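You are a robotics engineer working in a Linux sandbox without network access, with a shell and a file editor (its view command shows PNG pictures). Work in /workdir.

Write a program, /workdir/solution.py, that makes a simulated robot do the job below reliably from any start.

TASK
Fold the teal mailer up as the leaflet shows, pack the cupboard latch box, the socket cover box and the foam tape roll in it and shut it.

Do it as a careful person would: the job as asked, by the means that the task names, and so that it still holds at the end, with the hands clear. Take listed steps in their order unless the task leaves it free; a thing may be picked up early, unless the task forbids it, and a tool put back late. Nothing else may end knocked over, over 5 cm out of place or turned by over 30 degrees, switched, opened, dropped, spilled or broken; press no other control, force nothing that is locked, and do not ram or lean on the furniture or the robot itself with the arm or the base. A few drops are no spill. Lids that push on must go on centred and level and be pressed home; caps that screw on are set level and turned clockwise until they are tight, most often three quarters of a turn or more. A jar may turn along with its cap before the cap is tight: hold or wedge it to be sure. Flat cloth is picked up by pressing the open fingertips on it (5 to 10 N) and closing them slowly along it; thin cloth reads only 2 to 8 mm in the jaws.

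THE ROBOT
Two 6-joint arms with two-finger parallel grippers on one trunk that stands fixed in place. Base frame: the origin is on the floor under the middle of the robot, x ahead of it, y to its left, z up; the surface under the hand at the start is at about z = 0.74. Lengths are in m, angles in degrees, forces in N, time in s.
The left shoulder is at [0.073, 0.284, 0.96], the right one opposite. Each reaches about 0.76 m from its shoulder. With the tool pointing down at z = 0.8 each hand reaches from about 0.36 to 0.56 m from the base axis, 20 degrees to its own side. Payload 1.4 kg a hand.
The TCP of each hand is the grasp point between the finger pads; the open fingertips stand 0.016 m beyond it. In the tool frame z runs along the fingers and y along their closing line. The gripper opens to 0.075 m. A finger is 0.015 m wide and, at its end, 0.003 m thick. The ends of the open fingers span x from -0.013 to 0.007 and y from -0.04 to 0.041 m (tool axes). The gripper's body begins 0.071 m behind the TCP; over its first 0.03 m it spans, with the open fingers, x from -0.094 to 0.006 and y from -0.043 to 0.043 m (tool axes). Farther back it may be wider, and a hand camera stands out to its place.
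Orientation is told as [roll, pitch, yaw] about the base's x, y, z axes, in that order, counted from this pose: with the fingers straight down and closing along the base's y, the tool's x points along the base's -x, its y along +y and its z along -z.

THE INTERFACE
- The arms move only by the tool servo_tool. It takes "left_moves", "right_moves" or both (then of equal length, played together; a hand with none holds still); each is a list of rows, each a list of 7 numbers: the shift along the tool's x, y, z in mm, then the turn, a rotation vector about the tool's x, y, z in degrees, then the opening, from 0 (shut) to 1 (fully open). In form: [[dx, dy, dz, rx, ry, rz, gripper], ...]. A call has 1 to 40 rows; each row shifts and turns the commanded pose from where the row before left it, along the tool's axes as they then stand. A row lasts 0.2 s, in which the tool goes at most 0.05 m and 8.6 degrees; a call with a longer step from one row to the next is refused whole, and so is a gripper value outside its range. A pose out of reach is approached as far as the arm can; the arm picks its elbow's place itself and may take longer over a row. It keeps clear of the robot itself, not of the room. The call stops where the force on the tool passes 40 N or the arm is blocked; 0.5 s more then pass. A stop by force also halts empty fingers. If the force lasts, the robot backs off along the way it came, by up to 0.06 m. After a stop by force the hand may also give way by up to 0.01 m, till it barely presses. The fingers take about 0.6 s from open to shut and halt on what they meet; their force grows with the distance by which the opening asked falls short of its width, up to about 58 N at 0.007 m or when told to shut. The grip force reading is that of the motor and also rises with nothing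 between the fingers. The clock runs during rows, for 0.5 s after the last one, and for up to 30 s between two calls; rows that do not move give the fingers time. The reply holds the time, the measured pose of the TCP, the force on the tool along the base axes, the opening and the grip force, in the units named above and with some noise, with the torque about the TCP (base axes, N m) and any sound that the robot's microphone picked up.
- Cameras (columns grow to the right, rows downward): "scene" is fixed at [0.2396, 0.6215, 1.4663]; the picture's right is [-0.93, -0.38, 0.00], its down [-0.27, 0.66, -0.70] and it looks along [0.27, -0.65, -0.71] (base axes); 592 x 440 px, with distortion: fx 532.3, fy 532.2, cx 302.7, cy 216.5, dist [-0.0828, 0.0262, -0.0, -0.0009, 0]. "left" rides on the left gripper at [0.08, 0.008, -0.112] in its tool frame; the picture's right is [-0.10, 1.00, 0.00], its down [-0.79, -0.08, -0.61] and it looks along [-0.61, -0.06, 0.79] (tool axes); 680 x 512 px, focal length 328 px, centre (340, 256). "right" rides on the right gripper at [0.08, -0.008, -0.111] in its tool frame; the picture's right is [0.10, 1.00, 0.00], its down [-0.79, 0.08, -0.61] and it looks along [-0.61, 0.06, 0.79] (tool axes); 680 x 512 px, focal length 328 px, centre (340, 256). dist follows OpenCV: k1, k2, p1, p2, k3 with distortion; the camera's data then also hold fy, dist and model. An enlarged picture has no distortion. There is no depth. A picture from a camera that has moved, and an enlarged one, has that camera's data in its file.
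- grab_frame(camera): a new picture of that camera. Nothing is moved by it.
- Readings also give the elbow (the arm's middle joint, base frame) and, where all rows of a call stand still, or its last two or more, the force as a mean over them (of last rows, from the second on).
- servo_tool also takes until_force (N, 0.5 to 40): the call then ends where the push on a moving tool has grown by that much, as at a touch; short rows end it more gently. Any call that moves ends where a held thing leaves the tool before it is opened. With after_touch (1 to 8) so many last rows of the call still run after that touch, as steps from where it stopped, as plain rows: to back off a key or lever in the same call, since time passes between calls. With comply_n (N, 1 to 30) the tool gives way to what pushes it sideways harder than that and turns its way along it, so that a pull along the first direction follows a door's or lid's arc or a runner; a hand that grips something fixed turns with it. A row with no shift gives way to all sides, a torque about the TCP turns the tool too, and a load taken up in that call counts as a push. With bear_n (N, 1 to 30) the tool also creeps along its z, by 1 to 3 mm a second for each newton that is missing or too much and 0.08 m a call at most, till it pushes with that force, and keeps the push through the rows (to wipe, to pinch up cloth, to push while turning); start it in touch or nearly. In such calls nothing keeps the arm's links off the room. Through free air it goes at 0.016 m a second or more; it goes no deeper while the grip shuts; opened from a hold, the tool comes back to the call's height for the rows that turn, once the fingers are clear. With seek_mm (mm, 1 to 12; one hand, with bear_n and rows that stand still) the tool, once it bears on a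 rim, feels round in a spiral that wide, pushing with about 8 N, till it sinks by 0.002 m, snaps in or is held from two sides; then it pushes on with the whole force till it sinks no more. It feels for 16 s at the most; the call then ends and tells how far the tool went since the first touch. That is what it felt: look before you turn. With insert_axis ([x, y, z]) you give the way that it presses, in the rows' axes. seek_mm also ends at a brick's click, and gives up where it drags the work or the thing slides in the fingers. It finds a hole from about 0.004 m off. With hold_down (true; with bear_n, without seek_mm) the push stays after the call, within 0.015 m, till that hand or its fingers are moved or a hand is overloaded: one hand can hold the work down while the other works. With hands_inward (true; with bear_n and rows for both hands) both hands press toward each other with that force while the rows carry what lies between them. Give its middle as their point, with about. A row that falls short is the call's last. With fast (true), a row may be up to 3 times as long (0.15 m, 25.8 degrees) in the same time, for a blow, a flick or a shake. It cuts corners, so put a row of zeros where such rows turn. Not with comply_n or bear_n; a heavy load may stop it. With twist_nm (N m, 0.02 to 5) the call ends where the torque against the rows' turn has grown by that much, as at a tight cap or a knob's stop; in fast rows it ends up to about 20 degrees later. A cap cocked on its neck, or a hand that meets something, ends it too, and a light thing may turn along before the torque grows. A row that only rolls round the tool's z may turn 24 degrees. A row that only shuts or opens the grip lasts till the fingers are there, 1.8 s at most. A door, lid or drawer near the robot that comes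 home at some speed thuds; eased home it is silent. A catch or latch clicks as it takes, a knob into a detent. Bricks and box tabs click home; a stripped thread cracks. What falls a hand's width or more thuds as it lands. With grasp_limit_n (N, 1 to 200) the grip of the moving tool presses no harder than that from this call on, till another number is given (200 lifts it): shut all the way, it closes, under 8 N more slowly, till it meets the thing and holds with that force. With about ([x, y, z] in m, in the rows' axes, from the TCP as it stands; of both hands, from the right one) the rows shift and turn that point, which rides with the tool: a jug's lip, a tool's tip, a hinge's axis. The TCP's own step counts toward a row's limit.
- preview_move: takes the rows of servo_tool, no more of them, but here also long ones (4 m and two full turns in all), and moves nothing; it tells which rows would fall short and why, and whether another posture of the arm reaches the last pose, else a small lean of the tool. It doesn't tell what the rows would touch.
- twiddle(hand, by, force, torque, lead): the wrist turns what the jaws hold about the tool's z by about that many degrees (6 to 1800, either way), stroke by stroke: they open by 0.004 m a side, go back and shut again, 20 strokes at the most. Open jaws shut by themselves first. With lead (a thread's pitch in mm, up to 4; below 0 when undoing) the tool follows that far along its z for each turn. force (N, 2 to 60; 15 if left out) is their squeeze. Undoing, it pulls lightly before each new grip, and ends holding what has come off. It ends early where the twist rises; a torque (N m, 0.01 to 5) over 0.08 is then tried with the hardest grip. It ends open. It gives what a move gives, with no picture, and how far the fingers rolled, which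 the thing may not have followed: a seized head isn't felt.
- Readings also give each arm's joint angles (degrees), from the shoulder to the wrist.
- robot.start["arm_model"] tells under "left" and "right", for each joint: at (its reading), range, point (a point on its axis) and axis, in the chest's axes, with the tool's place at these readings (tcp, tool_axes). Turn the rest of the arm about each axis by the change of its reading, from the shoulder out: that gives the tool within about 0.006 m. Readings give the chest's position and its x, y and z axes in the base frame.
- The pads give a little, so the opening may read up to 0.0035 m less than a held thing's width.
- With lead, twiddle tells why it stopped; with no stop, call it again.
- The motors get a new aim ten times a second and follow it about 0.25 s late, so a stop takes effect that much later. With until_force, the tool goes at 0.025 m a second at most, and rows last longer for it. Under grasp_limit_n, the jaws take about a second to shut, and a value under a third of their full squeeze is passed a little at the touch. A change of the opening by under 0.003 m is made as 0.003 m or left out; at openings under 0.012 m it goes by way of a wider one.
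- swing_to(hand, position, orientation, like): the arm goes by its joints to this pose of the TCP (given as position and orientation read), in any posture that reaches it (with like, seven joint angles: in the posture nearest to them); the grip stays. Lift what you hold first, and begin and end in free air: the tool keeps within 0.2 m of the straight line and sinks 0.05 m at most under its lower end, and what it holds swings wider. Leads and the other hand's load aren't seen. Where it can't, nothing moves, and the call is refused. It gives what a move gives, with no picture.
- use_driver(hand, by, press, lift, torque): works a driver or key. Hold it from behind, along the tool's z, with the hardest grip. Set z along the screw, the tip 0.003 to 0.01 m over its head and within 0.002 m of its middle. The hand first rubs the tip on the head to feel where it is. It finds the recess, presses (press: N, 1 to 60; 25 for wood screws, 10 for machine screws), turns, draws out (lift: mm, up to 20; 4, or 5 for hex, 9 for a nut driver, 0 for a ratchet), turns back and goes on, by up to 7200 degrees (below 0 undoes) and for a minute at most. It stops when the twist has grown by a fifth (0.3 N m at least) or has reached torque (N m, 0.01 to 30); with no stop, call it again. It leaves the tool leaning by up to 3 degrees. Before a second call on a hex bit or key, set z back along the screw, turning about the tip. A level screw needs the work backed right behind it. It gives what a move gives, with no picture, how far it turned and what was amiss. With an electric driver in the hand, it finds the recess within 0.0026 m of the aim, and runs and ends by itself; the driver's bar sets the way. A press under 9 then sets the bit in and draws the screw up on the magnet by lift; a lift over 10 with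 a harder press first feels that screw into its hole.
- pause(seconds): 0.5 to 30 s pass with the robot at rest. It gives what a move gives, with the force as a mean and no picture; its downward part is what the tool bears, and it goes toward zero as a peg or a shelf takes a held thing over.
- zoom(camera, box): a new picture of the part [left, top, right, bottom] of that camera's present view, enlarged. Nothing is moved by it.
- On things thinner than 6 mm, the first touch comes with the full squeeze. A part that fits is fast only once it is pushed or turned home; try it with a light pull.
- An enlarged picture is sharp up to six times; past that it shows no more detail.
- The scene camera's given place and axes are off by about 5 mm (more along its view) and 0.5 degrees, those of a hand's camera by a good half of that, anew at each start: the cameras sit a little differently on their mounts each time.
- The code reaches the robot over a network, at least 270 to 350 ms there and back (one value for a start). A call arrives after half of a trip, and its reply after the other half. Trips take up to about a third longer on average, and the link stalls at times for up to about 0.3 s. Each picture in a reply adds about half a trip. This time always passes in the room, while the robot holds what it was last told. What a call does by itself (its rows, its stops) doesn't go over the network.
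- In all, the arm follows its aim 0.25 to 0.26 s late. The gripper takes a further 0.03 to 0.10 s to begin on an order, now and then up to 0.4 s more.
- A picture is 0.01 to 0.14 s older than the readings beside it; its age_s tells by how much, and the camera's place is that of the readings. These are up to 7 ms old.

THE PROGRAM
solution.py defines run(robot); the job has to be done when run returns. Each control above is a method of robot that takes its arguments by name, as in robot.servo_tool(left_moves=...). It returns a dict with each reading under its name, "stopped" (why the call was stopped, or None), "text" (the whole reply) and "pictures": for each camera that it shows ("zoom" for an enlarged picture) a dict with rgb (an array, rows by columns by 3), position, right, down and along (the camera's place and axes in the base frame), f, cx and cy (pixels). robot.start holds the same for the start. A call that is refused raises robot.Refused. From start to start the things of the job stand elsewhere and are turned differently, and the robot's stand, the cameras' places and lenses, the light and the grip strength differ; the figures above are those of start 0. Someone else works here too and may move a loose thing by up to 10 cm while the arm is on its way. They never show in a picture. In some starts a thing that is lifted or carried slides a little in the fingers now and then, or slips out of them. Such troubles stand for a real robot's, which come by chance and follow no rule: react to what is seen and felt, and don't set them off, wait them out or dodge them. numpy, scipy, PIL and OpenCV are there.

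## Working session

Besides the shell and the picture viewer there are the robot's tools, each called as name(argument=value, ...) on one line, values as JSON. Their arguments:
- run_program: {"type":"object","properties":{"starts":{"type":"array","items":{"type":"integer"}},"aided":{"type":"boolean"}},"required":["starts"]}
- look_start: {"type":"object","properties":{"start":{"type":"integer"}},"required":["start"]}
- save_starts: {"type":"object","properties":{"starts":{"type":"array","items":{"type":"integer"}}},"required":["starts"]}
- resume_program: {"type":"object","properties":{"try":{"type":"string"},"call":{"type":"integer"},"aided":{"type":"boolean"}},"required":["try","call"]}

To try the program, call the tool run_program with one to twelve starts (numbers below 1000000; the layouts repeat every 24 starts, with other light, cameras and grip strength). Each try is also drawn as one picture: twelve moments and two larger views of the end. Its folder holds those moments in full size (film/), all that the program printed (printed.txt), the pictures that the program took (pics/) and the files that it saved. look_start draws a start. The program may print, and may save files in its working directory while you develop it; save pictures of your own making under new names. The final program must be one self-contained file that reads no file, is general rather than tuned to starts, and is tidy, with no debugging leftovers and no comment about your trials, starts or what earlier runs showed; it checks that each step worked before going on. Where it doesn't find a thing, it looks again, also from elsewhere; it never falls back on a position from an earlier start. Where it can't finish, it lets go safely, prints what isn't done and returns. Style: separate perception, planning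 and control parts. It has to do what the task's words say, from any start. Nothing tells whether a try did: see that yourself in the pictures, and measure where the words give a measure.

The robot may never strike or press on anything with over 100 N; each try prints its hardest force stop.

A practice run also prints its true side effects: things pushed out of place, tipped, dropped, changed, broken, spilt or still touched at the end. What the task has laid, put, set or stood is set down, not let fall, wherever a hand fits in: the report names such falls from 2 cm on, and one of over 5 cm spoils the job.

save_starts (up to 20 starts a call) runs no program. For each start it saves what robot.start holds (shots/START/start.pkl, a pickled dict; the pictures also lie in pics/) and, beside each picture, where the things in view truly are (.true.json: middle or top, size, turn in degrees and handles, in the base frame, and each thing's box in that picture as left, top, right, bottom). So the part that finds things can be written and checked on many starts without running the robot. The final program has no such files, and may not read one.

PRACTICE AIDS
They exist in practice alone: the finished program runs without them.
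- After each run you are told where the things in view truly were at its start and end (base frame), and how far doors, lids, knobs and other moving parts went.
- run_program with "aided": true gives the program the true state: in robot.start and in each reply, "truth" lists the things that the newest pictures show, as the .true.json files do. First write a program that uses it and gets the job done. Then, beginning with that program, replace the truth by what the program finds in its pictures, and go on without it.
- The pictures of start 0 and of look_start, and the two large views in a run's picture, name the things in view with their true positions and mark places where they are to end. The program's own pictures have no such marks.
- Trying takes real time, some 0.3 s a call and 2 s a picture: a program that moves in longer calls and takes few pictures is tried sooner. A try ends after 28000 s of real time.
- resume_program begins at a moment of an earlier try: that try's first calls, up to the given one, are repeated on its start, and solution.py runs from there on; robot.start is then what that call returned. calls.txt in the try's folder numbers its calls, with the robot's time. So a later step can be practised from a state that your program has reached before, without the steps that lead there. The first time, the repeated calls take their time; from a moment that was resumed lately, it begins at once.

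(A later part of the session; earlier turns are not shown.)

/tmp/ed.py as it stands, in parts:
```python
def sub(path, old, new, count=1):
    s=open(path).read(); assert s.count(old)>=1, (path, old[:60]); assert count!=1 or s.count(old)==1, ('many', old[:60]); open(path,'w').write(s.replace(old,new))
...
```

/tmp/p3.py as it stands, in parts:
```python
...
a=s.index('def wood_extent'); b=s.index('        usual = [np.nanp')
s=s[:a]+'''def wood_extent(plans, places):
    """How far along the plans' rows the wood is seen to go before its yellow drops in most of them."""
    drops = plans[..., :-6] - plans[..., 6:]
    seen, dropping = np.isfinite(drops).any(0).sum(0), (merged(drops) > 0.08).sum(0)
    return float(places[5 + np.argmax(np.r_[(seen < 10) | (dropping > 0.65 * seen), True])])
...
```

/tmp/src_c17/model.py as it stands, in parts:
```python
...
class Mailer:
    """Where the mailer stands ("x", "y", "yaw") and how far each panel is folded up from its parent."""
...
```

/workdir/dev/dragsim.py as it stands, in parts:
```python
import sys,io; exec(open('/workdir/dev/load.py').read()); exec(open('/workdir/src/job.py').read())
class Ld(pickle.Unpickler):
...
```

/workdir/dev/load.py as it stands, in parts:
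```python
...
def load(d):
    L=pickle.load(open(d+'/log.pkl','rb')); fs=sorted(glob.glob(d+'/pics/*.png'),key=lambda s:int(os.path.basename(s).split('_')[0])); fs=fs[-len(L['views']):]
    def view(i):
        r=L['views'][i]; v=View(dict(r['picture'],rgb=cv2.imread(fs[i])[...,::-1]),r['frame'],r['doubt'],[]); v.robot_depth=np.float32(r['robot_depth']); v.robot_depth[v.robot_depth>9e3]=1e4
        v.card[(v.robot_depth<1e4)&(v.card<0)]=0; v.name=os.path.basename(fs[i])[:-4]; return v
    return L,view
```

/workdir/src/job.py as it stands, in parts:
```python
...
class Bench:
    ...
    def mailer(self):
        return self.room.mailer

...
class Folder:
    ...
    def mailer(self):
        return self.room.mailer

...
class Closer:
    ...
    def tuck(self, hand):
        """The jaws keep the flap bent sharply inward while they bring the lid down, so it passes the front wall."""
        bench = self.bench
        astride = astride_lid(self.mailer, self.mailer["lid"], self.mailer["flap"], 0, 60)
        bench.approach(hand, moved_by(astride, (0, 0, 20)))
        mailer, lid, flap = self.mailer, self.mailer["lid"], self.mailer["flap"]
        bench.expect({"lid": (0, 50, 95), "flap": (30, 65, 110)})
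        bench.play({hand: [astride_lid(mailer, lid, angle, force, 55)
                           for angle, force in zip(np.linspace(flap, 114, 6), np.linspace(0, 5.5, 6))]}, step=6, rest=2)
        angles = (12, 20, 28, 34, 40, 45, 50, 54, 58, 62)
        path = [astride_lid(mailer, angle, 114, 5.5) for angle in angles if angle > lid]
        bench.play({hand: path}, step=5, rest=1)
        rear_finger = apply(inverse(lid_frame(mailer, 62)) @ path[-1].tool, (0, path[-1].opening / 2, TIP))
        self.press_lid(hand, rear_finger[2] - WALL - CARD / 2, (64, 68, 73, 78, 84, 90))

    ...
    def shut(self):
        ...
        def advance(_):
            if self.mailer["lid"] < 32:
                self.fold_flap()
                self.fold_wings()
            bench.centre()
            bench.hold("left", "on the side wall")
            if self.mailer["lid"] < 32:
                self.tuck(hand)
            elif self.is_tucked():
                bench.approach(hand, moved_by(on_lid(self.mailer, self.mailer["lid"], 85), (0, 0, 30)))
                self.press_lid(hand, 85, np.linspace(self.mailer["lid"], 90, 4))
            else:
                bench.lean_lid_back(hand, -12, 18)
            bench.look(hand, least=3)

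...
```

```bash
cd /workdir; cat > /tmp/lid.py <<'E'
exec(open('/workdir/dev/load.py').read())
for d in sorted(glob.glob('/workdir/runs/0[78]*')):
    try: L=pickle.load(open(d+'/log.pkl','rb'))
    except Exception: continue
    lk=[r for r in L['looks'] if r['step']==14]
    if not lk or 'lid' not in lk[-1]['truth'] or lk[-1]['truth']['lid']<60: continue
    r=lk[-1]; m=Mailer(r['estimate'])
    ps=[n for n,c in L['calls'].items() if 'seconds' in c['args'] and c['args']['seconds']==10]
    c=L['calls'][ps[-1]]; a=c['arms']['right']; R=1000*np.array(c['reply']['right_position'])+a['shift']
    print(d[-12:],f"true {r['truth']['lid']:.1f} est {m['lid']:.1f} push {np.linalg.norm(a['push']):.1f} cmd-read {(a['command'][:3,3]-R).round(1)} looks {len(lk)}")
E
python3 /tmp/lid.py; sed -n '/^def on_lid/,/^def /p' src/moves.py
```

```text
/070_start25 true 91.4 est 90.3 push 3.8 cmd-read [ -3.5  -1.7 -10.3] looks 3
/070_start30 true 90.6 est 86.9 push 3.1 cmd-read [-4.5 -0.6 -9.6] looks 3
/070_start33 true 91.4 est 89.9 push 3.1 cmd-read [-4.4 -0.6 -9.1] looks 3
/070_start34 true 89.6 est 88.3 push 2.9 cmd-read [-1.7 -0.7 -7.1] looks 3
/070_start36 true 91.5 est 89.2 push 3.7 cmd-read [ -3.   -0.4 -11.6] looks 3
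/070_start38 true 91.5 est 89.4 push 3.6 cmd-read [-2.6 -1.6 -9.7] looks 3
/070_start41 true 88.3 est 89.1 push 3.0 cmd-read [-1.3  0.4 -9.5] looks 3
/070_start42 true 87.5 est 86.4 push 2.9 cmd-read [-3.2  1.  -9.3] looks 3
/070_start46 true 89.3 est 89.2 push 3.2 cmd-read [-3.4 -1.9 -8.7] looks 3
/076_start26 true 89.3 est 88.0 push 3.7 cmd-read [ -2.2  -0.2 -11.2] looks 3
/076_start72 true 90.3 est 87.6 push 2.8 cmd-read [-2.8 -0.3 -8.4] looks 3
/076_start75 true 90.1 est 88.5 push 3.5 cmd-read [-1.4 -1.7 -8.8] looks 3
/076_start76 true 90.2 est 88.6 push 2.7 cmd-read [-1.4  0.4 -7.6] looks 3
/076_start79 true 90.0 est 86.5 push 3.5 cmd-read [ -5.4  -0.4 -11. ] looks 3
/076_start83 true 87.8 est 86.1 push 3.4 cmd-read [ -2.3  -1.3 -10.7] looks 3
/076_start86 true 90.6 est 88.6 push 3.6 cmd-read [ -3.9   0.6 -10.2] looks 3
/076_start87 true 89.1 est 87.1 push 3.4 cmd-read [-1.  -0.1 -9.9] looks 3
/076_start89 true 90.5 est 88.3 push 3.4 cmd-read [-2.1 -0.8 -9. ] looks 3
/076_start91 true 91.5 est 90.3 push 3.1 cmd-read [-3.  -3.2 -9.6] looks 3
/076_start92 true 90.4 est 87.0 push 3.7 cmd-read [ -2.4  -0.4 -11.1] looks 3
/076_start95 true 89.3 est 89.2 push 3.0 cmd-read [-1.3 -2.9 -8.4] looks 3
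082_start132 true 91.5 est 88.3 push 5.4 cmd-read [ -1.9  -0.2 -19.6] looks 3
082_start133 true 89.3 est 87.9 push 2.7 cmd-read [-0.3 -0.2 -6.5] looks 3
082_start144 true 89.7 est 88.4 push 3.1 cmd-read [-2.4 -0.3 -9.4] looks 3
082_start145 true 89.5 est 88.4 push 2.9 cmd-read [-1.7 -1.6 -8.4] looks 3
082_start146 true 91.2 est 89.2 push 3.1 cmd-read [-2.  -0.6 -9. ] looks 3
082_start147 true 90.4 est 88.1 push 3.2 cmd-read [-1.4  1.9 -8.6] looks 3
082_start148 true 89.1 est 87.3 push 3.2 cmd-read [-2.4 -0.1 -9.4] looks 3
082_start149 true 91.4 est 89.7 push 3.3 cmd-read [ -1.8   1.4 -11.2] looks 3
082_start150 true 91.4 est 89.3 push 2.7 cmd-read [-4.  -1.2 -8.1] looks 3
082_start151 true 90.8 est 88.5 push 3.4 cmd-read [ -2.4   0.  -10.9] looks 3
082_start152 true 87.9 est 86.9 push 3.4 cmd-read [ -3.4  -0.6 -11.3] looks 3
082_start153 true 90.7 est 89.1 push 3.3 cmd-read [-2.2 -0.1 -9.5] looks 3
def on_lid(mailer, lid, radius):
    """The rear finger on the lid's back, with a push of 1 N."""
    frame = lid_frame(mailer, lid)
    rotation = lean(-90, -5, np.interp(lid, (62, 66, 76, 90), (26, 15, 2, -4)))
    point = apply(frame, (HALF_X + CARD / 2, -10, CARD / 2 + WALL + radius))
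    return Waypoint(fingertip(point, rotation, 32.5, 5), -frame[:3, 0], 65)
```

```bash
cd /workdir; cat > /tmp/p6.py <<'E'
exec(open('/tmp/ed.py').read())
sub('src/job.py','(64, 68, 73, 78, 84, 90))','(64, 68, 73, 78, 84, 89, 93))')
sub('src/job.py','np.linspace(self.mailer["lid"], 90, 4))','np.linspace(self.mailer["lid"], 93, 4))')
E
python3 /tmp/p6.py; python3 dev/build.py e1.py; python3 dev/mock.py -q 12 15; python3 dev/build.py final; python3 dev/lint.py; cp solution.py /tmp/final_085.py
```

```text
start 12
   928.4 DONE
    [(406, 0, 90), (406, 0, 90), (406, 0, 90)]
start 15
   913.0 DONE
    [(405, 0, 90), (405, 0, 90), (405, 0, 90)]
unused run
2767 lines; {100: 248, 110: 126, 120: 0, 125: 0, 130: 0, 135: 0, 140: 0}
```

run_program(starts=[166,167,168,169,170,171,172,173,174,175,176,177])

```text
start 166: the program ran to its end; ended at 1234 s after 812 calls; force stops 2, the hardest at 40 N; side effects: none; picture: runs/085_start166/film.png
truly, at the start (base frame, m): teal mailer middle [0.428, -0.055, 0.741], turned -47.0 degrees; cupboard latch box middle [0.392, 0.286, 0.749], turned 95.0 degrees; teal mailer inside top [0.43, -0.052, 0.743], turned -47.0 degrees; socket cover box middle [0.444, -0.342, 0.748], turned -27.0 degrees; foam tape roll middle [0.332, -0.235, 0.748], turned 61.0 degrees; teal mailer left wall top middle [0.311, 0.068, 0.741], turned to 0.0 degrees (shut 90.0, open 0.0); teal mailer left outer wall middle [0.338, 0.039, 0.741], turned to -0.0 degrees (shut 90.0, open 0.0); teal mailer left inner wall middle [0.284, 0.097, 0.741], turned to 0.0 degrees (shut 90.0, open 0.0); teal mailer left back ear middle [0.414, 0.089, 0.741], turned to 0.0 degrees (shut 90.0, open 0.0); teal mailer left front ear middle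 [0.284, -0.033, 0.741], turned to -0.0 degrees (shut 90.0, open 0.0); teal mailer left lid wing middle [0.482, 0.147, 0.741], turned to 0.0 degrees (shut 90.0, open 0.0); teal mailer back wall middle [0.493, 0.008, 0.741], turned to -0.0 degrees (shut 90.0, open 0.0); teal mailer front wall middle [0.362, -0.117, 0.741], turned to 0.0 degrees (shut 90.0, open 0.0); teal mailer right front ear middle [0.441, -0.199, 0.741], turned to -0.0 degrees (shut 90.0, open 0.0); teal mailer lid middle [0.558, 0.069, 0.741], turned to -0.0 degrees (shut 90.0, open 0.0); teal mailer right outer wall middle [0.517, -0.149, 0.741], turned to -0.0 degrees (shut 90.0, open 0.0)
truly, at the end (base frame, m): teal mailer middle [0.399, 0.0, 0.741], turned -89.0 degrees; socket cover box middle [0.398, 0.007, 0.769], turned 91.0 degrees; foam tape roll middle [0.398, 0.007, 0.786], turned 151.0 degrees; teal mailer left wall top middle [0.397, 0.09, 0.815], turned to 90.3 degrees (shut 90.0, open 0.0); teal mailer right wall top middle [0.4, -0.09, 0.815], turned to 89.0 degrees (shut 90.0, open 0.0); teal mailer right front ear middle [0.37, -0.09, 0.777], turned to 89.5 degrees (shut 90.0, open 0.0); teal mailer right outer wall middle [0.401, -0.093, 0.778], turned to 89.6 degrees (shut 90.0, open 0.0); teal mailer left front ear middle [0.367, 0.089, 0.777], turned to 90.0 degrees (shut 90.0, open 0.0); teal mailer left outer wall middle [0.397, 0.094, 0.778], turned to 89.7 degrees (shut 90.0, open 0.0); teal mailer right inner wall middle [0.4, -0.086, 0.779], turned to 90.4 degrees (shut 90.0, open 0.0); teal mailer left inner wall middle [0.397, 0.087, 0.779], turned to 89.1 degrees (shut 90.0, open 0.0); teal mailer left lid wing middle [0.4, 0.078, 0.786], turned to 98.3 degrees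 (shut 90.0, open 0.0); teal mailer right lid wing middle [0.402, -0.078, 0.786], turned to 98.5 degrees (shut 90.0, open 0.0); teal mailer lid middle [0.399, 0.0, 0.812], turned to 91.4 degrees (shut 90.0, open 0.0); teal mailer front wall middle [0.345, -0.001, 0.778], turned to 89.4 degrees (shut 90.0, open 0.0); teal mailer tuck flap middle [0.348, -0.001, 0.777], turned to 88.2 degrees (shut 90.0, open 0.0)
truly, parts that move: teal mailer left wall top turns from 90 (shut) to 0 (open) degrees: 0 at the start, 0 to 91 on the way, 90.3 at the end; teal mailer left outer wall turns from 90 (shut) to 0 (open) degrees: -0 at the start, -0 to 90.3 on the way, 89.7 at the end; teal mailer left inner wall turns from 90 (shut) to 0 (open) degrees: 0 at the start, -0.1 to 108.1 on the way, 89.1 at the end; teal mailer left back ear turns from 90 (shut) to 0 (open) degrees: 0 at the start, -20.2 to 156.6 on the way, 90.1 at the end; teal mailer left front ear turns from 90 (shut) to 0 (open) degrees: -0 at the start, -26.6 to 166.9 on the way, 90 at the end; teal mailer left lid wing turns from 90 (shut) to 0 (open) degrees: 0 at the start, 0 to 166.3 on the way, 98.3 at the end; teal mailer back wall turns from 90 (shut) to 0 (open) degrees: -0 at the start, -0 to 145.2 on the way, 91 at the end; teal mailer front wall turns from 90 (shut) to 0 (open) degrees: 0 at the start, 0 to 147.8 on the way, 89.4 at the end
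The mailer is folded, packed and shut.

start 167: the program ran to its end; ended at 1181 s after 782 calls; force stops 0; side effects: none; picture: runs/085_start167/film.png
truly, at the start (base frame, m): teal mailer middle [0.397, -0.02, 0.741], turned -88.0 degrees; cupboard latch box middle [0.389, 0.371, 0.749], turned -125.0 degrees; teal mailer inside top [0.401, -0.02, 0.743], turned -88.0 degrees; socket cover box middle [0.255, -0.246, 0.748], turned 110.0 degrees; foam tape roll middle [0.523, -0.362, 0.748], turned 160.0 degrees; teal mailer right front ear middle [0.312, -0.137, 0.741], turned to -0.0 degrees (shut 90.0, open 0.0); teal mailer left front ear middle [0.305, 0.091, 0.741], turned to -0.0 degrees (shut 90.0, open 0.0); teal mailer right outer wall middle [0.402, -0.15, 0.741], turned to -0.0 degrees (shut 90.0, open 0.0); teal mailer right wall top middle [0.403, -0.19, 0.741], turned to 0.0 degrees (shut 90.0, open 0.0); teal mailer front wall middle [0.307, -0.023, 0.741], turned to 0.0 degrees (shut 90.0, open 0.0); teal mailer right inner wall middle [0.404, -0.229, 0.741], turned to 0.0 degrees (shut 90.0, open 0.0); teal mailer left outer wall middle [0.393, 0.109, 0.741], turned to -0.0 degrees (shut 90.0, open 0.0); teal mailer left wall top middle [0.392, 0.149, 0.741], turned to 0.0 degrees (shut 90.0, open 0.0); teal mailer right back ear middle [0.49, -0.132, 0.741], turned to 0.0 degrees (shut 90.0, open 0.0); teal mailer left inner wall middle [0.391, 0.188, 0.741], turned to 0.0 degrees (shut 90.0, open 0.0); teal mailer back wall middle [0.488, -0.018, 0.741], turned to -0.0 degrees (shut 90.0, open 0.0)
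truly, at the end (base frame, m): teal mailer middle [0.405, -0.004, 0.741], turned -91.0 degrees; cupboard latch box middle [0.404, -0.007, 0.752], turned 89.0 degrees; socket cover box middle [0.406, -0.001, 0.769], turned -92.0 degrees; foam tape roll middle [0.406, -0.001, 0.786], turned -112.0 degrees; teal mailer right wall top middle [0.403, -0.094, 0.815], turned to 89.0 degrees (shut 90.0, open 0.0); teal mailer left wall top middle [0.406, 0.086, 0.815], turned to 90.0 degrees (shut 90.0, open 0.0); teal mailer right outer wall middle [0.403, -0.098, 0.778], turned to 89.6 degrees (shut 90.0, open 0.0); teal mailer right inner wall middle [0.403, -0.09, 0.779], turned to 90.4 degrees (shut 90.0, open 0.0); teal mailer left front ear middle [0.376, 0.086, 0.777], turned to 89.9 degrees (shut 90.0, open 0.0); teal mailer left outer wall middle [0.406, 0.09, 0.778], turned to 89.6 degrees (shut 90.0, open 0.0); teal mailer right lid wing middle [0.406, -0.082, 0.786], turned to 98.3 degrees (shut 90.0, open 0.0); teal mailer left lid wing middle [0.408, 0.074, 0.786], turned to 98.5 degrees (shut 90.0, open 0.0); teal mailer lid middle [0.405, -0.004, 0.812], turned to 91.4 degrees (shut 90.0, open 0.0); teal mailer front wall middle [0.35, -0.003, 0.778], turned to 89.5 degrees (shut 90.0, open 0.0); teal mailer tuck flap middle [0.353, -0.003, 0.777], turned to 88.2 degrees (shut 90.0, open 0.0); teal mailer back wall middle [0.458, -0.005, 0.778], turned to 90.9 degrees (shut 90.0, open 0.0)
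truly, parts that move: teal mailer right front ear turns from 90 (shut) to 0 (open) degrees: -0 at the start, -28.3 to 164.4 on the way, 89.6 at the end; teal mailer left front ear turns from 90 (shut) to 0 (open) degrees: -0 at the start, -28.3 to 165.6 on the way, 89.9 at the end; teal mailer right outer wall turns from 90 (shut) to 0 (open) degrees: -0 at the start, -0 to 90.4 on the way, 89.6 at the end; teal mailer right wall top turns from 90 (shut) to 0 (open) degrees: 0 at the start, -0.1 to 89.8 on the way, 89 at the end; teal mailer front wall turns from 90 (shut) to 0 (open) degrees: 0 at the start, 0 to 148.8 on the way, 89.5 at the end; teal mailer right inner wall turns from 90 (shut) to 0 (open) degrees: 0 at the start, -0.1 to 110.2 on the way, 90.4 at the end; teal mailer left outer wall turns from 90 (shut) to 0 (open) degrees: -0 at the start, -0 to 90.4 on the way, 89.6 at the end; teal mailer left wall top turns from 90 (shut) to 0 (open) degrees: 0 at the start, 0 to 91.2 on the way, 90 at the end
The mailer is folded, packed and shut.

start 168: the program ran to its end; ended at 1437 s after 812 calls; force stops 0; side effects: kit latches was dropped, not set down; cupboard latch box was let fall 12 cm into its place; picture: runs/085_start168/film.png
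truly, at the start (base frame, m): teal mailer middle [0.33, -0.142, 0.741], turned -84.0 degrees; cupboard latch box middle [0.353, 0.232, 0.749], turned -51.0 degrees; teal mailer inside top [0.334, -0.141, 0.743], turned -84.0 degrees; socket cover box middle [0.511, -0.332, 0.748], turned -111.0 degrees; foam tape roll middle [0.357, -0.535, 0.748], turned -3.0 degrees; teal mailer left front ear middle [0.228, -0.039, 0.741], turned to -0.0 degrees (shut 90.0, open 0.0); teal mailer left outer wall middle [0.315, -0.013, 0.741], turned to -0.0 degrees (shut 90.0, open 0.0); teal mailer left wall top middle [0.31, 0.027, 0.741], turned to 0.0 degrees (shut 90.0, open 0.0); teal mailer left inner wall middle [0.306, 0.066, 0.741], turned to 0.0 degrees (shut 90.0, open 0.0); teal mailer front wall middle [0.24, -0.152, 0.741], turned to 0.0 degrees (shut 90.0, open 0.0); teal mailer left back ear middle [0.405, -0.019, 0.741], turned to 0.0 degrees (shut 90.0, open 0.0); teal mailer right inner wall middle [0.353, -0.35, 0.741], turned to 0.0 degrees (shut 90.0, open 0.0); teal mailer back wall middle [0.42, -0.132, 0.741], turned to -0.0 degrees (shut 90.0, open 0.0); teal mailer right wall top middle [0.349, -0.311, 0.741], turned to 0.0 degrees (shut 90.0, open 0.0); teal mailer right outer wall middle [0.344, -0.271, 0.741], turned to -0.0 degrees (shut 90.0, open 0.0); teal mailer right front ear middle [0.254, -0.265, 0.741], turned to -0.0 degrees (shut 90.0, open 0.0)
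truly, at the end (base frame, m): teal mailer middle [0.407, -0.004, 0.741], turned -92.0 degrees; cupboard latch box middle [0.382, 0.063, 0.824], turned 17.0 degrees; teal mailer inside top [0.411, -0.004, 0.743], turned -92.0 degrees; socket cover box middle [0.473, -0.486, 0.748], turned -179.0 degrees; foam tape roll middle [0.357, -0.535, 0.748], turned -3.0 degrees; teal mailer right lid wing middle [0.459, -0.115, 0.866], turned to 0.0 degrees (shut 90.0, open 0.0); teal mailer left lid wing middle [0.467, 0.103, 0.866], turned to 0.1 degrees (shut 90.0, open 0.0); teal mailer right wall top middle [0.404, -0.094, 0.814], turned to 90.7 degrees (shut 90.0, open 0.0); teal mailer left wall top middle [0.411, 0.086, 0.815], turned to 90.2 degrees (shut 90.0, open 0.0); teal mailer right front ear middle [0.374, -0.093, 0.777], turned to 89.5 degrees (shut 90.0, open 0.0); teal mailer right outer wall middle [0.404, -0.097, 0.778], turned to 89.6 degrees (shut 90.0, open 0.0); teal mailer right inner wall middle [0.404, -0.09, 0.778], turned to 88.7 degrees (shut 90.0, open 0.0); teal mailer left front ear middle [0.38, 0.087, 0.777], turned to 89.5 degrees (shut 90.0, open 0.0); teal mailer left outer wall middle [0.411, 0.09, 0.778], turned to 89.6 degrees (shut 90.0, open 0.0); teal mailer right back ear middle [0.434, -0.095, 0.777], turned to 89.5 degrees (shut 90.0, open 0.0); teal mailer left inner wall middle [0.41, 0.083, 0.779], turned to 89.3 degrees (shut 90.0, open 0.0)
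truly, parts that move: teal mailer left front ear turns from 90 (shut) to 0 (open) degrees: -0 at the start, -23.5 to 165.4 on the way, 89.5 at the end; teal mailer left outer wall turns from 90 (shut) to 0 (open) degrees: -0 at the start, -0 to 90.4 on the way, 89.6 at the end; teal mailer left wall top turns from 90 (shut) to 0 (open) degrees: 0 at the start, -0.1 to 90.2 on the way, 90.2 at the end; teal mailer left inner wall turns from 90 (shut) to 0 (open) degrees: 0 at the start, -0.1 to 110.2 on the way, 89.3 at the end; teal mailer front wall turns from 90 (shut) to 0 (open) degrees: 0 at the start, 0 to 146.8 on the way, 89.5 at the end; teal mailer left back ear turns from 90 (shut) to 0 (open) degrees: 0 at the start, -21.1 to 164.1 on the way, 89.6 at the end; teal mailer right inner wall turns from 90 (shut) to 0 (open) degrees: 0 at the start, -0.1 to 105.6 on the way, 88.7 at the end; teal mailer back wall turns from 90 (shut) to 0 (open) degrees: -0 at the start, -0 to 145.5 on the way, 89.6 at the end
Stopped: could not pack the cupboard latch box. Not done: pack the things; fold the tuck flap; fold the lid's wings; shut the lid.

start 169: the program ran to its end; ended at 1227 s after 770 calls; force stops 1, the hardest at 40 N; side effects: none; picture: runs/085_start169/film.png
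truly, at the start (base frame, m): teal mailer middle [0.464, 0.078, 0.741], turned 119.0 degrees; cupboard latch box middle [0.461, 0.419, 0.749], turned -154.0 degrees; teal mailer inside top [0.46, 0.076, 0.743], turned 119.0 degrees; socket cover box middle [0.499, -0.407, 0.748], turned -177.0 degrees; foam tape roll middle [0.606, -0.219, 0.748], turned -149.0 degrees; teal mailer right back ear middle [0.33, 0.134, 0.741], turned to 0.0 degrees (shut 90.0, open 0.0); teal mailer right lid wing middle [0.255, 0.085, 0.741], turned to 0.0 degrees (shut 90.0, open 0.0); teal mailer back wall middle [0.385, 0.034, 0.741], turned to -0.0 degrees (shut 90.0, open 0.0); teal mailer right outer wall middle [0.4, 0.191, 0.741], turned to -0.0 degrees (shut 90.0, open 0.0); teal mailer lid middle [0.308, -0.01, 0.741], turned to -0.0 degrees (shut 90.0, open 0.0); teal mailer right wall top middle [0.38, 0.226, 0.741], turned to 0.0 degrees (shut 90.0, open 0.0); teal mailer left lid wing middle [0.362, -0.105, 0.741], turned to 0.0 degrees (shut 90.0, open 0.0); teal mailer right inner wall middle [0.361, 0.26, 0.741], turned to 0.0 degrees (shut 90.0, open 0.0); teal mailer tuck flap middle [0.233, -0.052, 0.741], turned to -0.0 degrees (shut 90.0, open 0.0); teal mailer right front ear middle [0.485, 0.221, 0.741], turned to -0.0 degrees (shut 90.0, open 0.0); teal mailer left back ear middle [0.442, -0.065, 0.741], turned to 0.0 degrees (shut 90.0, open 0.0)
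truly, at the end (base frame, m): teal mailer middle [0.393, -0.001, 0.741], turned -90.0 degrees; cupboard latch box middle [0.393, -0.003, 0.752], turned 89.0 degrees; socket cover box middle [0.396, -0.001, 0.769], turned -91.0 degrees; foam tape roll middle [0.394, -0.001, 0.786], turned -59.0 degrees; teal mailer right wall top middle [0.392, -0.091, 0.815], turned to 88.8 degrees (shut 90.0, open 0.0); teal mailer left wall top middle [0.393, 0.089, 0.814], turned to 91.6 degrees (shut 90.0, open 0.0); teal mailer right outer wall middle [0.392, -0.095, 0.778], turned to 89.6 degrees (shut 90.0, open 0.0); teal mailer left front ear middle [0.363, 0.089, 0.777], turned to 90.0 degrees (shut 90.0, open 0.0); teal mailer left outer wall middle [0.393, 0.092, 0.778], turned to 89.7 degrees (shut 90.0, open 0.0); teal mailer right inner wall middle [0.393, -0.087, 0.779], turned to 90.7 degrees (shut 90.0, open 0.0); teal mailer left inner wall middle [0.393, 0.085, 0.778], turned to 87.9 degrees (shut 90.0, open 0.0); teal mailer right lid wing middle [0.395, -0.079, 0.786], turned to 99.0 degrees (shut 90.0, open 0.0); teal mailer left lid wing middle [0.395, 0.077, 0.786], turned to 98.7 degrees (shut 90.0, open 0.0); teal mailer lid middle [0.393, -0.001, 0.812], turned to 91.4 degrees (shut 90.0, open 0.0); teal mailer front wall middle [0.338, -0.001, 0.778], turned to 89.4 degrees (shut 90.0, open 0.0); teal mailer tuck flap middle [0.341, -0.001, 0.777], turned to 88.2 degrees (shut 90.0, open 0.0)
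truly, parts that move: teal mailer right back ear turns from 90 (shut) to 0 (open) degrees: 0 at the start, -21.7 to 171.8 on the way, 89.5 at the end; teal mailer right lid wing turns from 90 (shut) to 0 (open) degrees: 0 at the start, 0 to 167.3 on the way, 99 at the end; teal mailer back wall turns from 90 (shut) to 0 (open) degrees: -0 at the start, -0 to 145.8 on the way, 91 at the end; teal mailer right outer wall turns from 90 (shut) to 0 (open) degrees: -0 at the start, -0 to 90 on the way, 89.6 at the end; teal mailer lid turns from 90 (shut) to 0 (open) degrees: -0 at the start, -13 to 91.5 on the way, 91.4 at the end; teal mailer right wall top turns from 90 (shut) to 0 (open) degrees: 0 at the start, -0.1 to 90.6 on the way, 88.8 at the end; teal mailer left lid wing turns from 90 (shut) to 0 (open) degrees: 0 at the start, 0 to 166.6 on the way, 98.7 at the end; teal mailer right inner wall turns from 90 (shut) to 0 (open) degrees: 0 at the start, -0.1 to 110.3 on the way, 90.7 at the end
The mailer is folded, packed and shut.

start 170: the program ran to its end; ended at 1150 s after 750 calls; force stops 1, the hardest at 40 N; side effects: none; picture: runs/085_start170/film.png
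truly, at the start (base frame, m): teal mailer middle [0.504, 0.009, 0.741], turned 28.0 degrees; cupboard latch box middle [0.529, 0.346, 0.749], turned 89.0 degrees; teal mailer inside top [0.502, 0.012, 0.743], turned 28.0 degrees; socket cover box middle [0.462, -0.471, 0.748], turned 52.0 degrees; foam tape roll middle [0.412, -0.282, 0.748], turned -80.0 degrees; teal mailer left inner wall middle [0.319, -0.088, 0.741], turned to -0.0 degrees (shut 90.0, open 0.0); teal mailer left lid wing middle [0.325, 0.116, 0.741], turned to 0.0 degrees (shut 90.0, open 0.0); teal mailer left wall top middle [0.354, -0.07, 0.741], turned to -0.0 degrees (shut 90.0, open 0.0); teal mailer left back ear middle [0.362, 0.035, 0.741], turned to 0.0 degrees (shut 90.0, open 0.0); teal mailer left outer wall middle [0.389, -0.052, 0.741], turned to -0.0 degrees (shut 90.0, open 0.0); teal mailer left front ear middle [0.445, -0.123, 0.741], turned to -0.0 degrees (shut 90.0, open 0.0); teal mailer lid middle [0.421, 0.168, 0.741], turned to -0.0 degrees (shut 90.0, open 0.0); teal mailer tuck flap middle [0.381, 0.243, 0.741], turned to -0.0 degrees (shut 90.0, open 0.0); teal mailer back wall middle [0.462, 0.089, 0.741], turned to -0.0 degrees (shut 90.0, open 0.0); teal mailer front wall middle [0.546, -0.071, 0.741], turned to -0.0 degrees (shut 90.0, open 0.0); teal mailer right lid wing middle [0.518, 0.218, 0.741], turned to 0.0 degrees (shut 90.0, open 0.0)
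truly, at the end (base frame, m): teal mailer middle [0.401, -0.001, 0.741], turned -89.0 degrees; cupboard latch box middle [0.402, -0.006, 0.752], turned -90.0 degrees; socket cover box middle [0.402, 0.001, 0.769], turned 93.0 degrees; foam tape roll middle [0.404, 0.0, 0.786], turned 11.0 degrees; teal mailer left wall top middle [0.399, 0.089, 0.814], turned to 93.5 degrees (shut 90.0, open 0.0); teal mailer right wall top middle [0.403, -0.091, 0.815], turned to 89.7 degrees (shut 90.0, open 0.0); teal mailer right front ear middle [0.373, -0.092, 0.777], turned to 89.5 degrees (shut 90.0, open 0.0); teal mailer left front ear middle [0.368, 0.088, 0.777], turned to 89.9 degrees (shut 90.0, open 0.0); teal mailer left outer wall middle [0.399, 0.092, 0.778], turned to 89.7 degrees (shut 90.0, open 0.0); teal mailer right outer wall middle [0.403, -0.095, 0.778], turned to 89.6 degrees (shut 90.0, open 0.0); teal mailer right inner wall middle [0.403, -0.088, 0.779], turned to 89.7 degrees (shut 90.0, open 0.0); teal mailer left lid wing middle [0.401, 0.077, 0.786], turned to 98.7 degrees (shut 90.0, open 0.0); teal mailer right lid wing middle [0.405, -0.079, 0.786], turned to 99.8 degrees (shut 90.0, open 0.0); teal mailer lid middle [0.401, -0.001, 0.812], turned to 91.5 degrees (shut 90.0, open 0.0); teal mailer front wall middle [0.347, -0.003, 0.778], turned to 89.4 degrees (shut 90.0, open 0.0); teal mailer tuck flap middle [0.35, -0.003, 0.777], turned to 88.2 degrees (shut 90.0, open 0.0)
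truly, parts that move: teal mailer left inner wall turns from 90 (shut) to 0 (open) degrees: -0 at the start, -0.1 to 108.9 on the way, 86 at the end; teal mailer left lid wing turns from 90 (shut) to 0 (open) degrees: 0 at the start, 0 to 166.6 on the way, 98.7 at the end; teal mailer left wall top turns from 90 (shut) to 0 (open) degrees: -0 at the start, -0.1 to 94.9 on the way, 93.5 at the end; teal mailer left back ear turns from 90 (shut) to 0 (open) degrees: 0 at the start, -21.1 to 162.6 on the way, 90 at the end; teal mailer left outer wall turns from 90 (shut) to 0 (open) degrees: -0 at the start, -1.5 to 90.3 on the way, 89.7 at the end; teal mailer left front ear turns from 90 (shut) to 0 (open) degrees: -0 at the start, -26.9 to 165.2 on the way, 89.9 at the end; teal mailer lid turns from 90 (shut) to 0 (open) degrees: -0 at the start, -11 to 91.5 on the way, 91.5 at the end; teal mailer tuck flap turns from 90 (shut) to 0 (open) degrees: -0 at the start, -1.4 to 114.2 on the way, 88.2 at the end
The mailer is folded, packed and shut.

start 171: the program ran to its end; ended at 1779 s after 1209 calls; force stops 2, the hardest at 40 N; side effects: none; picture: runs/085_start171/film.png
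truly, at the start (base frame, m): teal mailer middle [0.455, -0.051, 0.741], turned 109.0 degrees; cupboard latch box middle [0.381, 0.282, 0.749], turned -12.0 degrees; teal mailer inside top [0.451, -0.052, 0.743], turned 109.0 degrees; socket cover box middle [0.377, -0.461, 0.748], turned -81.0 degrees; foam tape roll middle [0.276, -0.324, 0.748], turned 126.0 degrees; teal mailer right lid wing middle [0.251, -0.006, 0.741], turned to 0.0 degrees (shut 90.0, open 0.0); teal mailer right back ear middle [0.334, 0.028, 0.741], turned to 0.0 degrees (shut 90.0, open 0.0); teal mailer left lid wing middle [0.322, -0.212, 0.741], turned to 0.0 degrees (shut 90.0, open 0.0); teal mailer lid middle [0.285, -0.109, 0.741], turned to -0.0 degrees (shut 90.0, open 0.0); teal mailer back wall middle [0.369, -0.08, 0.741], turned to -0.0 degrees (shut 90.0, open 0.0); teal mailer right outer wall middle [0.413, 0.072, 0.741], turned to -0.0 degrees (shut 90.0, open 0.0); teal mailer right wall top middle [0.4, 0.11, 0.741], turned to 0.0 degrees (shut 90.0, open 0.0); teal mailer right inner wall middle [0.387, 0.147, 0.741], turned to 0.0 degrees (shut 90.0, open 0.0); teal mailer left back ear middle [0.408, -0.188, 0.741], turned to 0.0 degrees (shut 90.0, open 0.0); teal mailer tuck flap middle [0.205, -0.137, 0.741], turned to -0.0 degrees (shut 90.0, open 0.0); teal mailer left outer wall middle [0.497, -0.174, 0.741], turned to -0.0 degrees (shut 90.0, open 0.0)
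truly, at the end (base frame, m): teal mailer middle [0.389, 0.006, 0.741], turned -87.0 degrees; cupboard latch box middle [0.391, 0.005, 0.752], turned -87.0 degrees; socket cover box middle [0.391, 0.01, 0.769], turned 92.0 degrees; foam tape roll middle [0.392, 0.009, 0.786], turned -142.0 degrees; teal mailer left wall top middle [0.385, 0.096, 0.815], turned to 87.7 degrees (shut 90.0, open 0.0); teal mailer right wall top middle [0.394, -0.084, 0.815], turned to 89.6 degrees (shut 90.0, open 0.0); teal mailer left outer wall middle [0.385, 0.1, 0.778], turned to 89.7 degrees (shut 90.0, open 0.0); teal mailer left front ear middle [0.355, 0.095, 0.777], turned to 90.0 degrees (shut 90.0, open 0.0); teal mailer left lid wing middle [0.388, 0.084, 0.786], turned to 98.5 degrees (shut 90.0, open 0.0); teal mailer right front ear middle [0.363, -0.085, 0.777], turned to 89.5 degrees (shut 90.0, open 0.0); teal mailer right outer wall middle [0.394, -0.087, 0.778], turned to 89.6 degrees (shut 90.0, open 0.0); teal mailer right inner wall middle [0.394, -0.08, 0.779], turned to 89.8 degrees (shut 90.0, open 0.0); teal mailer right lid wing middle [0.395, -0.072, 0.786], turned to 98.7 degrees (shut 90.0, open 0.0); teal mailer right back ear middle [0.423, -0.082, 0.776], turned to 89.5 degrees (shut 90.0, open 0.0); teal mailer lid middle [0.39, 0.006, 0.812], turned to 91.5 degrees (shut 90.0, open 0.0); teal mailer front wall middle [0.335, 0.004, 0.778], turned to 89.4 degrees (shut 90.0, open 0.0)
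truly, parts that move: teal mailer right lid wing turns from 90 (shut) to 0 (open) degrees: 0 at the start, 0 to 167.2 on the way, 98.7 at the end; teal mailer right back ear turns from 90 (shut) to 0 (open) degrees: 0 at the start, -24.1 to 160.9 on the way, 89.5 at the end; teal mailer left lid wing turns from 90 (shut) to 0 (open) degrees: 0 at the start, 0 to 166.2 on the way, 98.5 at the end; teal mailer lid turns from 90 (shut) to 0 (open) degrees: -0 at the start, -10.9 to 91.5 on the way, 91.5 at the end; teal mailer back wall turns from 90 (shut) to 0 (open) degrees: -0 at the start, -0 to 146.6 on the way, 90.9 at the end; teal mailer right outer wall turns from 90 (shut) to 0 (open) degrees: -0 at the start, -0.2 to 89.9 on the way, 89.6 at the end; teal mailer right wall top turns from 90 (shut) to 0 (open) degrees: 0 at the start, -0.2 to 90.6 on the way, 89.6 at the end; teal mailer right inner wall turns from 90 (shut) to 0 (open) degrees: 0 at the start, -0.1 to 109 on the way, 89.8 at the end
The mailer is folded, packed and shut.

start 172: the program ran to its end; ended at 1245 s after 798 calls; force stops 1, the hardest at 40 N; side effects: none; picture: runs/085_start172/film.png
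truly, at the start (base frame, m): teal mailer middle [0.487, 0.087, 0.741], turned -151.0 degrees; cupboard latch box middle [0.403, 0.36, 0.749], turned -57.0 degrees; teal mailer inside top [0.489, 0.083, 0.743], turned -151.0 degrees; socket cover box middle [0.292, -0.254, 0.748], turned 103.0 degrees; foam tape roll middle [0.516, -0.43, 0.748], turned -46.0 degrees; teal mailer right front ear middle [0.344, 0.111, 0.741], turned to -0.0 degrees (shut 90.0, open 0.0); teal mailer front wall middle [0.444, 0.166, 0.741], turned to 0.0 degrees (shut 90.0, open 0.0); teal mailer right outer wall middle [0.373, 0.025, 0.741], turned to -0.0 degrees (shut 90.0, open 0.0); teal mailer right wall top middle [0.338, 0.006, 0.741], turned to 0.0 degrees (shut 90.0, open 0.0); teal mailer right inner wall middle [0.303, -0.013, 0.741], turned to 0.0 degrees (shut 90.0, open 0.0); teal mailer left front ear middle [0.544, 0.22, 0.741], turned to -0.0 degrees (shut 90.0, open 0.0); teal mailer right back ear middle [0.43, -0.046, 0.741], turned to 0.0 degrees (shut 90.0, open 0.0); teal mailer back wall middle [0.53, 0.007, 0.741], turned to -0.0 degrees (shut 90.0, open 0.0); teal mailer left outer wall middle [0.601, 0.149, 0.741], turned to -0.0 degrees (shut 90.0, open 0.0); teal mailer right lid wing middle [0.477, -0.122, 0.741], turned to 0.0 degrees (shut 90.0, open 0.0); teal mailer left wall top middle [0.636, 0.168, 0.741], turned to 0.0 degrees (shut 90.0, open 0.0)
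truly, at the end (base frame, m): teal mailer middle [0.402, 0.003, 0.741], turned -90.0 degrees; cupboard latch box middle [0.402, -0.005, 0.752], turned 89.0 degrees; socket cover box middle [0.405, 0.005, 0.769], turned 90.0 degrees; foam tape roll middle [0.405, 0.002, 0.786], turned 44.0 degrees; teal mailer left wall top middle [0.402, 0.093, 0.815], turned to 89.1 degrees (shut 90.0, open 0.0); teal mailer right wall top middle [0.402, -0.087, 0.815], turned to 89.3 degrees (shut 90.0, open 0.0); teal mailer left front ear middle [0.371, 0.093, 0.777], turned to 90.0 degrees (shut 90.0, open 0.0); teal mailer left outer wall middle [0.402, 0.096, 0.778], turned to 89.7 degrees (shut 90.0, open 0.0); teal mailer right front ear middle [0.371, -0.087, 0.777], turned to 89.6 degrees (shut 90.0, open 0.0); teal mailer right outer wall middle [0.402, -0.091, 0.778], turned to 89.6 degrees (shut 90.0, open 0.0); teal mailer left inner wall middle [0.402, 0.089, 0.779], turned to 90.3 degrees (shut 90.0, open 0.0); teal mailer left lid wing middle [0.404, 0.081, 0.785], turned to 97.6 degrees (shut 90.0, open 0.0); teal mailer right inner wall middle [0.402, -0.083, 0.779], turned to 90.2 degrees (shut 90.0, open 0.0); teal mailer right lid wing middle [0.404, -0.075, 0.786], turned to 98.9 degrees (shut 90.0, open 0.0); teal mailer lid middle [0.402, 0.003, 0.812], turned to 91.5 degrees (shut 90.0, open 0.0); teal mailer front wall middle [0.347, 0.003, 0.778], turned to 89.4 degrees (shut 90.0, open 0.0)
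truly, parts that move: teal mailer right front ear turns from 90 (shut) to 0 (open) degrees: -0 at the start, -22.2 to 165.9 on the way, 89.6 at the end; teal mailer front wall turns from 90 (shut) to 0 (open) degrees: 0 at the start, 0 to 146.3 on the way, 89.4 at the end; teal mailer right outer wall turns from 90 (shut) to 0 (open) degrees: -0 at the start, -0 to 90.3 on the way, 89.6 at the end; teal mailer right wall top turns from 90 (shut) to 0 (open) degrees: 0 at the start, -0.2 to 90.3 on the way, 89.3 at the end; teal mailer right inner wall turns from 90 (shut) to 0 (open) degrees: 0 at the start, -0.2 to 104.7 on the way, 90.2 at the end; teal mailer left front ear turns from 90 (shut) to 0 (open) degrees: -0 at the start, -22.2 to 166.8 on the way, 90 at the end; teal mailer right back ear turns from 90 (shut) to 0 (open) degrees: 0 at the start, -19.6 to 159.6 on the way, 89.5 at the end; teal mailer back wall turns from 90 (shut) to 0 (open) degrees: -0 at the start, -0 to 145 on the way, 91 at the end
The mailer is folded, packed and shut.

start 173: the program ran to its end; ended at 1253 s after 800 calls; force stops 1, the hardest at 40 N; side effects: none; picture: runs/085_start173/film.png
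truly, at the start (base frame, m): teal mailer middle [0.453, 0.038, 0.741], turned -126.0 degrees; cupboard latch box middle [0.578, 0.307, 0.749], turned -161.0 degrees; teal mailer inside top [0.457, 0.036, 0.743], turned -126.0 degrees; socket cover box middle [0.436, -0.301, 0.748], turned 58.0 degrees; foam tape roll middle [0.566, -0.317, 0.748], turned -8.0 degrees; teal mailer left front ear middle [0.448, 0.183, 0.741], turned to -0.0 degrees (shut 90.0, open 0.0); teal mailer right inner wall middle [0.33, -0.131, 0.741], turned to 0.0 degrees (shut 90.0, open 0.0); teal mailer left inner wall middle [0.576, 0.207, 0.741], turned to 0.0 degrees (shut 90.0, open 0.0); teal mailer left wall top middle [0.553, 0.175, 0.741], turned to 0.0 degrees (shut 90.0, open 0.0)
truly, at the end (base frame, m): teal mailer middle [0.399, 0.001, 0.741], turned -89.0 degrees; socket cover box middle [0.399, 0.003, 0.769], turned 88.0 degrees; foam tape roll middle [0.401, 0.003, 0.786], turned 80.0 degrees; teal mailer left wall top middle [0.399, 0.091, 0.814], turned to 90.4 degrees (shut 90.0, open 0.0); teal mailer right wall top middle [0.4, -0.089, 0.815], turned to 89.8 degrees (shut 90.0, open 0.0); teal mailer left front ear middle [0.368, 0.09, 0.777], turned to 90.0 degrees (shut 90.0, open 0.0); teal mailer left outer wall middle [0.398, 0.094, 0.778], turned to 89.6 degrees (shut 90.0, open 0.0); teal mailer right front ear middle [0.37, -0.09, 0.777], turned to 89.5 degrees (shut 90.0, open 0.0); teal mailer right outer wall middle [0.4, -0.093, 0.778], turned to 89.6 degrees (shut 90.0, open 0.0); teal mailer left inner wall middle [0.399, 0.087, 0.779], turned to 89.0 degrees (shut 90.0, open 0.0); teal mailer right inner wall middle [0.4, -0.086, 0.779],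 turned to 89.6 degrees (shut 90.0, open 0.0); teal mailer left lid wing middle [0.4, 0.079, 0.787], turned to 97.8 degrees (shut 90.0, open 0.0); teal mailer right lid wing middle [0.402, -0.077, 0.787], turned to 98.5 degrees (shut 90.0, open 0.0); teal mailer lid middle [0.4, 0.001, 0.814], turned to 89.9 degrees (shut 90.0, open 0.0); teal mailer tuck flap middle [0.348, 0.0, 0.78], turned to 89.7 degrees (shut 90.0, open 0.0); teal mailer front wall middle [0.345, 0.0, 0.778], turned to 89.4 degrees (shut 90.0, open 0.0)
truly, parts that move: teal mailer left front ear turns from 90 (shut) to 0 (open) degrees: -0 at the start, -24.9 to 166.3 on the way, 90 at the end; teal mailer right inner wall turns from 90 (shut) to 0 (open) degrees: 0 at the start, -0.2 to 106.7 on the way, 89.6 at the end; teal mailer left inner wall turns from 90 (shut) to 0 (open) degrees: 0 at the start, 0 to 110.6 on the way, 89 at the end; teal mailer left wall top turns from 90 (shut) to 0 (open) degrees: 0 at the start, 0 to 91.1 on the way, 90.4 at the end; teal mailer front wall turns from 90 (shut) to 0 (open) degrees: 0 at the start, 0 to 147.3 on the way, 89.4 at the end; teal mailer left outer wall turns from 90 (shut) to 0 (open) degrees: -0 at the start, -0 to 90.4 on the way, 89.6 at the end; teal mailer left back ear turns from 90 (shut) to 0 (open) degrees: 0 at the start, -17 to 160.5 on the way, 90.1 at the end; teal mailer back wall turns from 90 (shut) to 0 (open) degrees: -0 at the start, -0 to 143.9 on the way, 90.9 at the end
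The mailer is folded, packed and shut.

start 174: the program ran to its end; ended at 1187 s after 769 calls; force stops 1, the hardest at 40 N; side effects: none; picture: runs/085_start174/film.png
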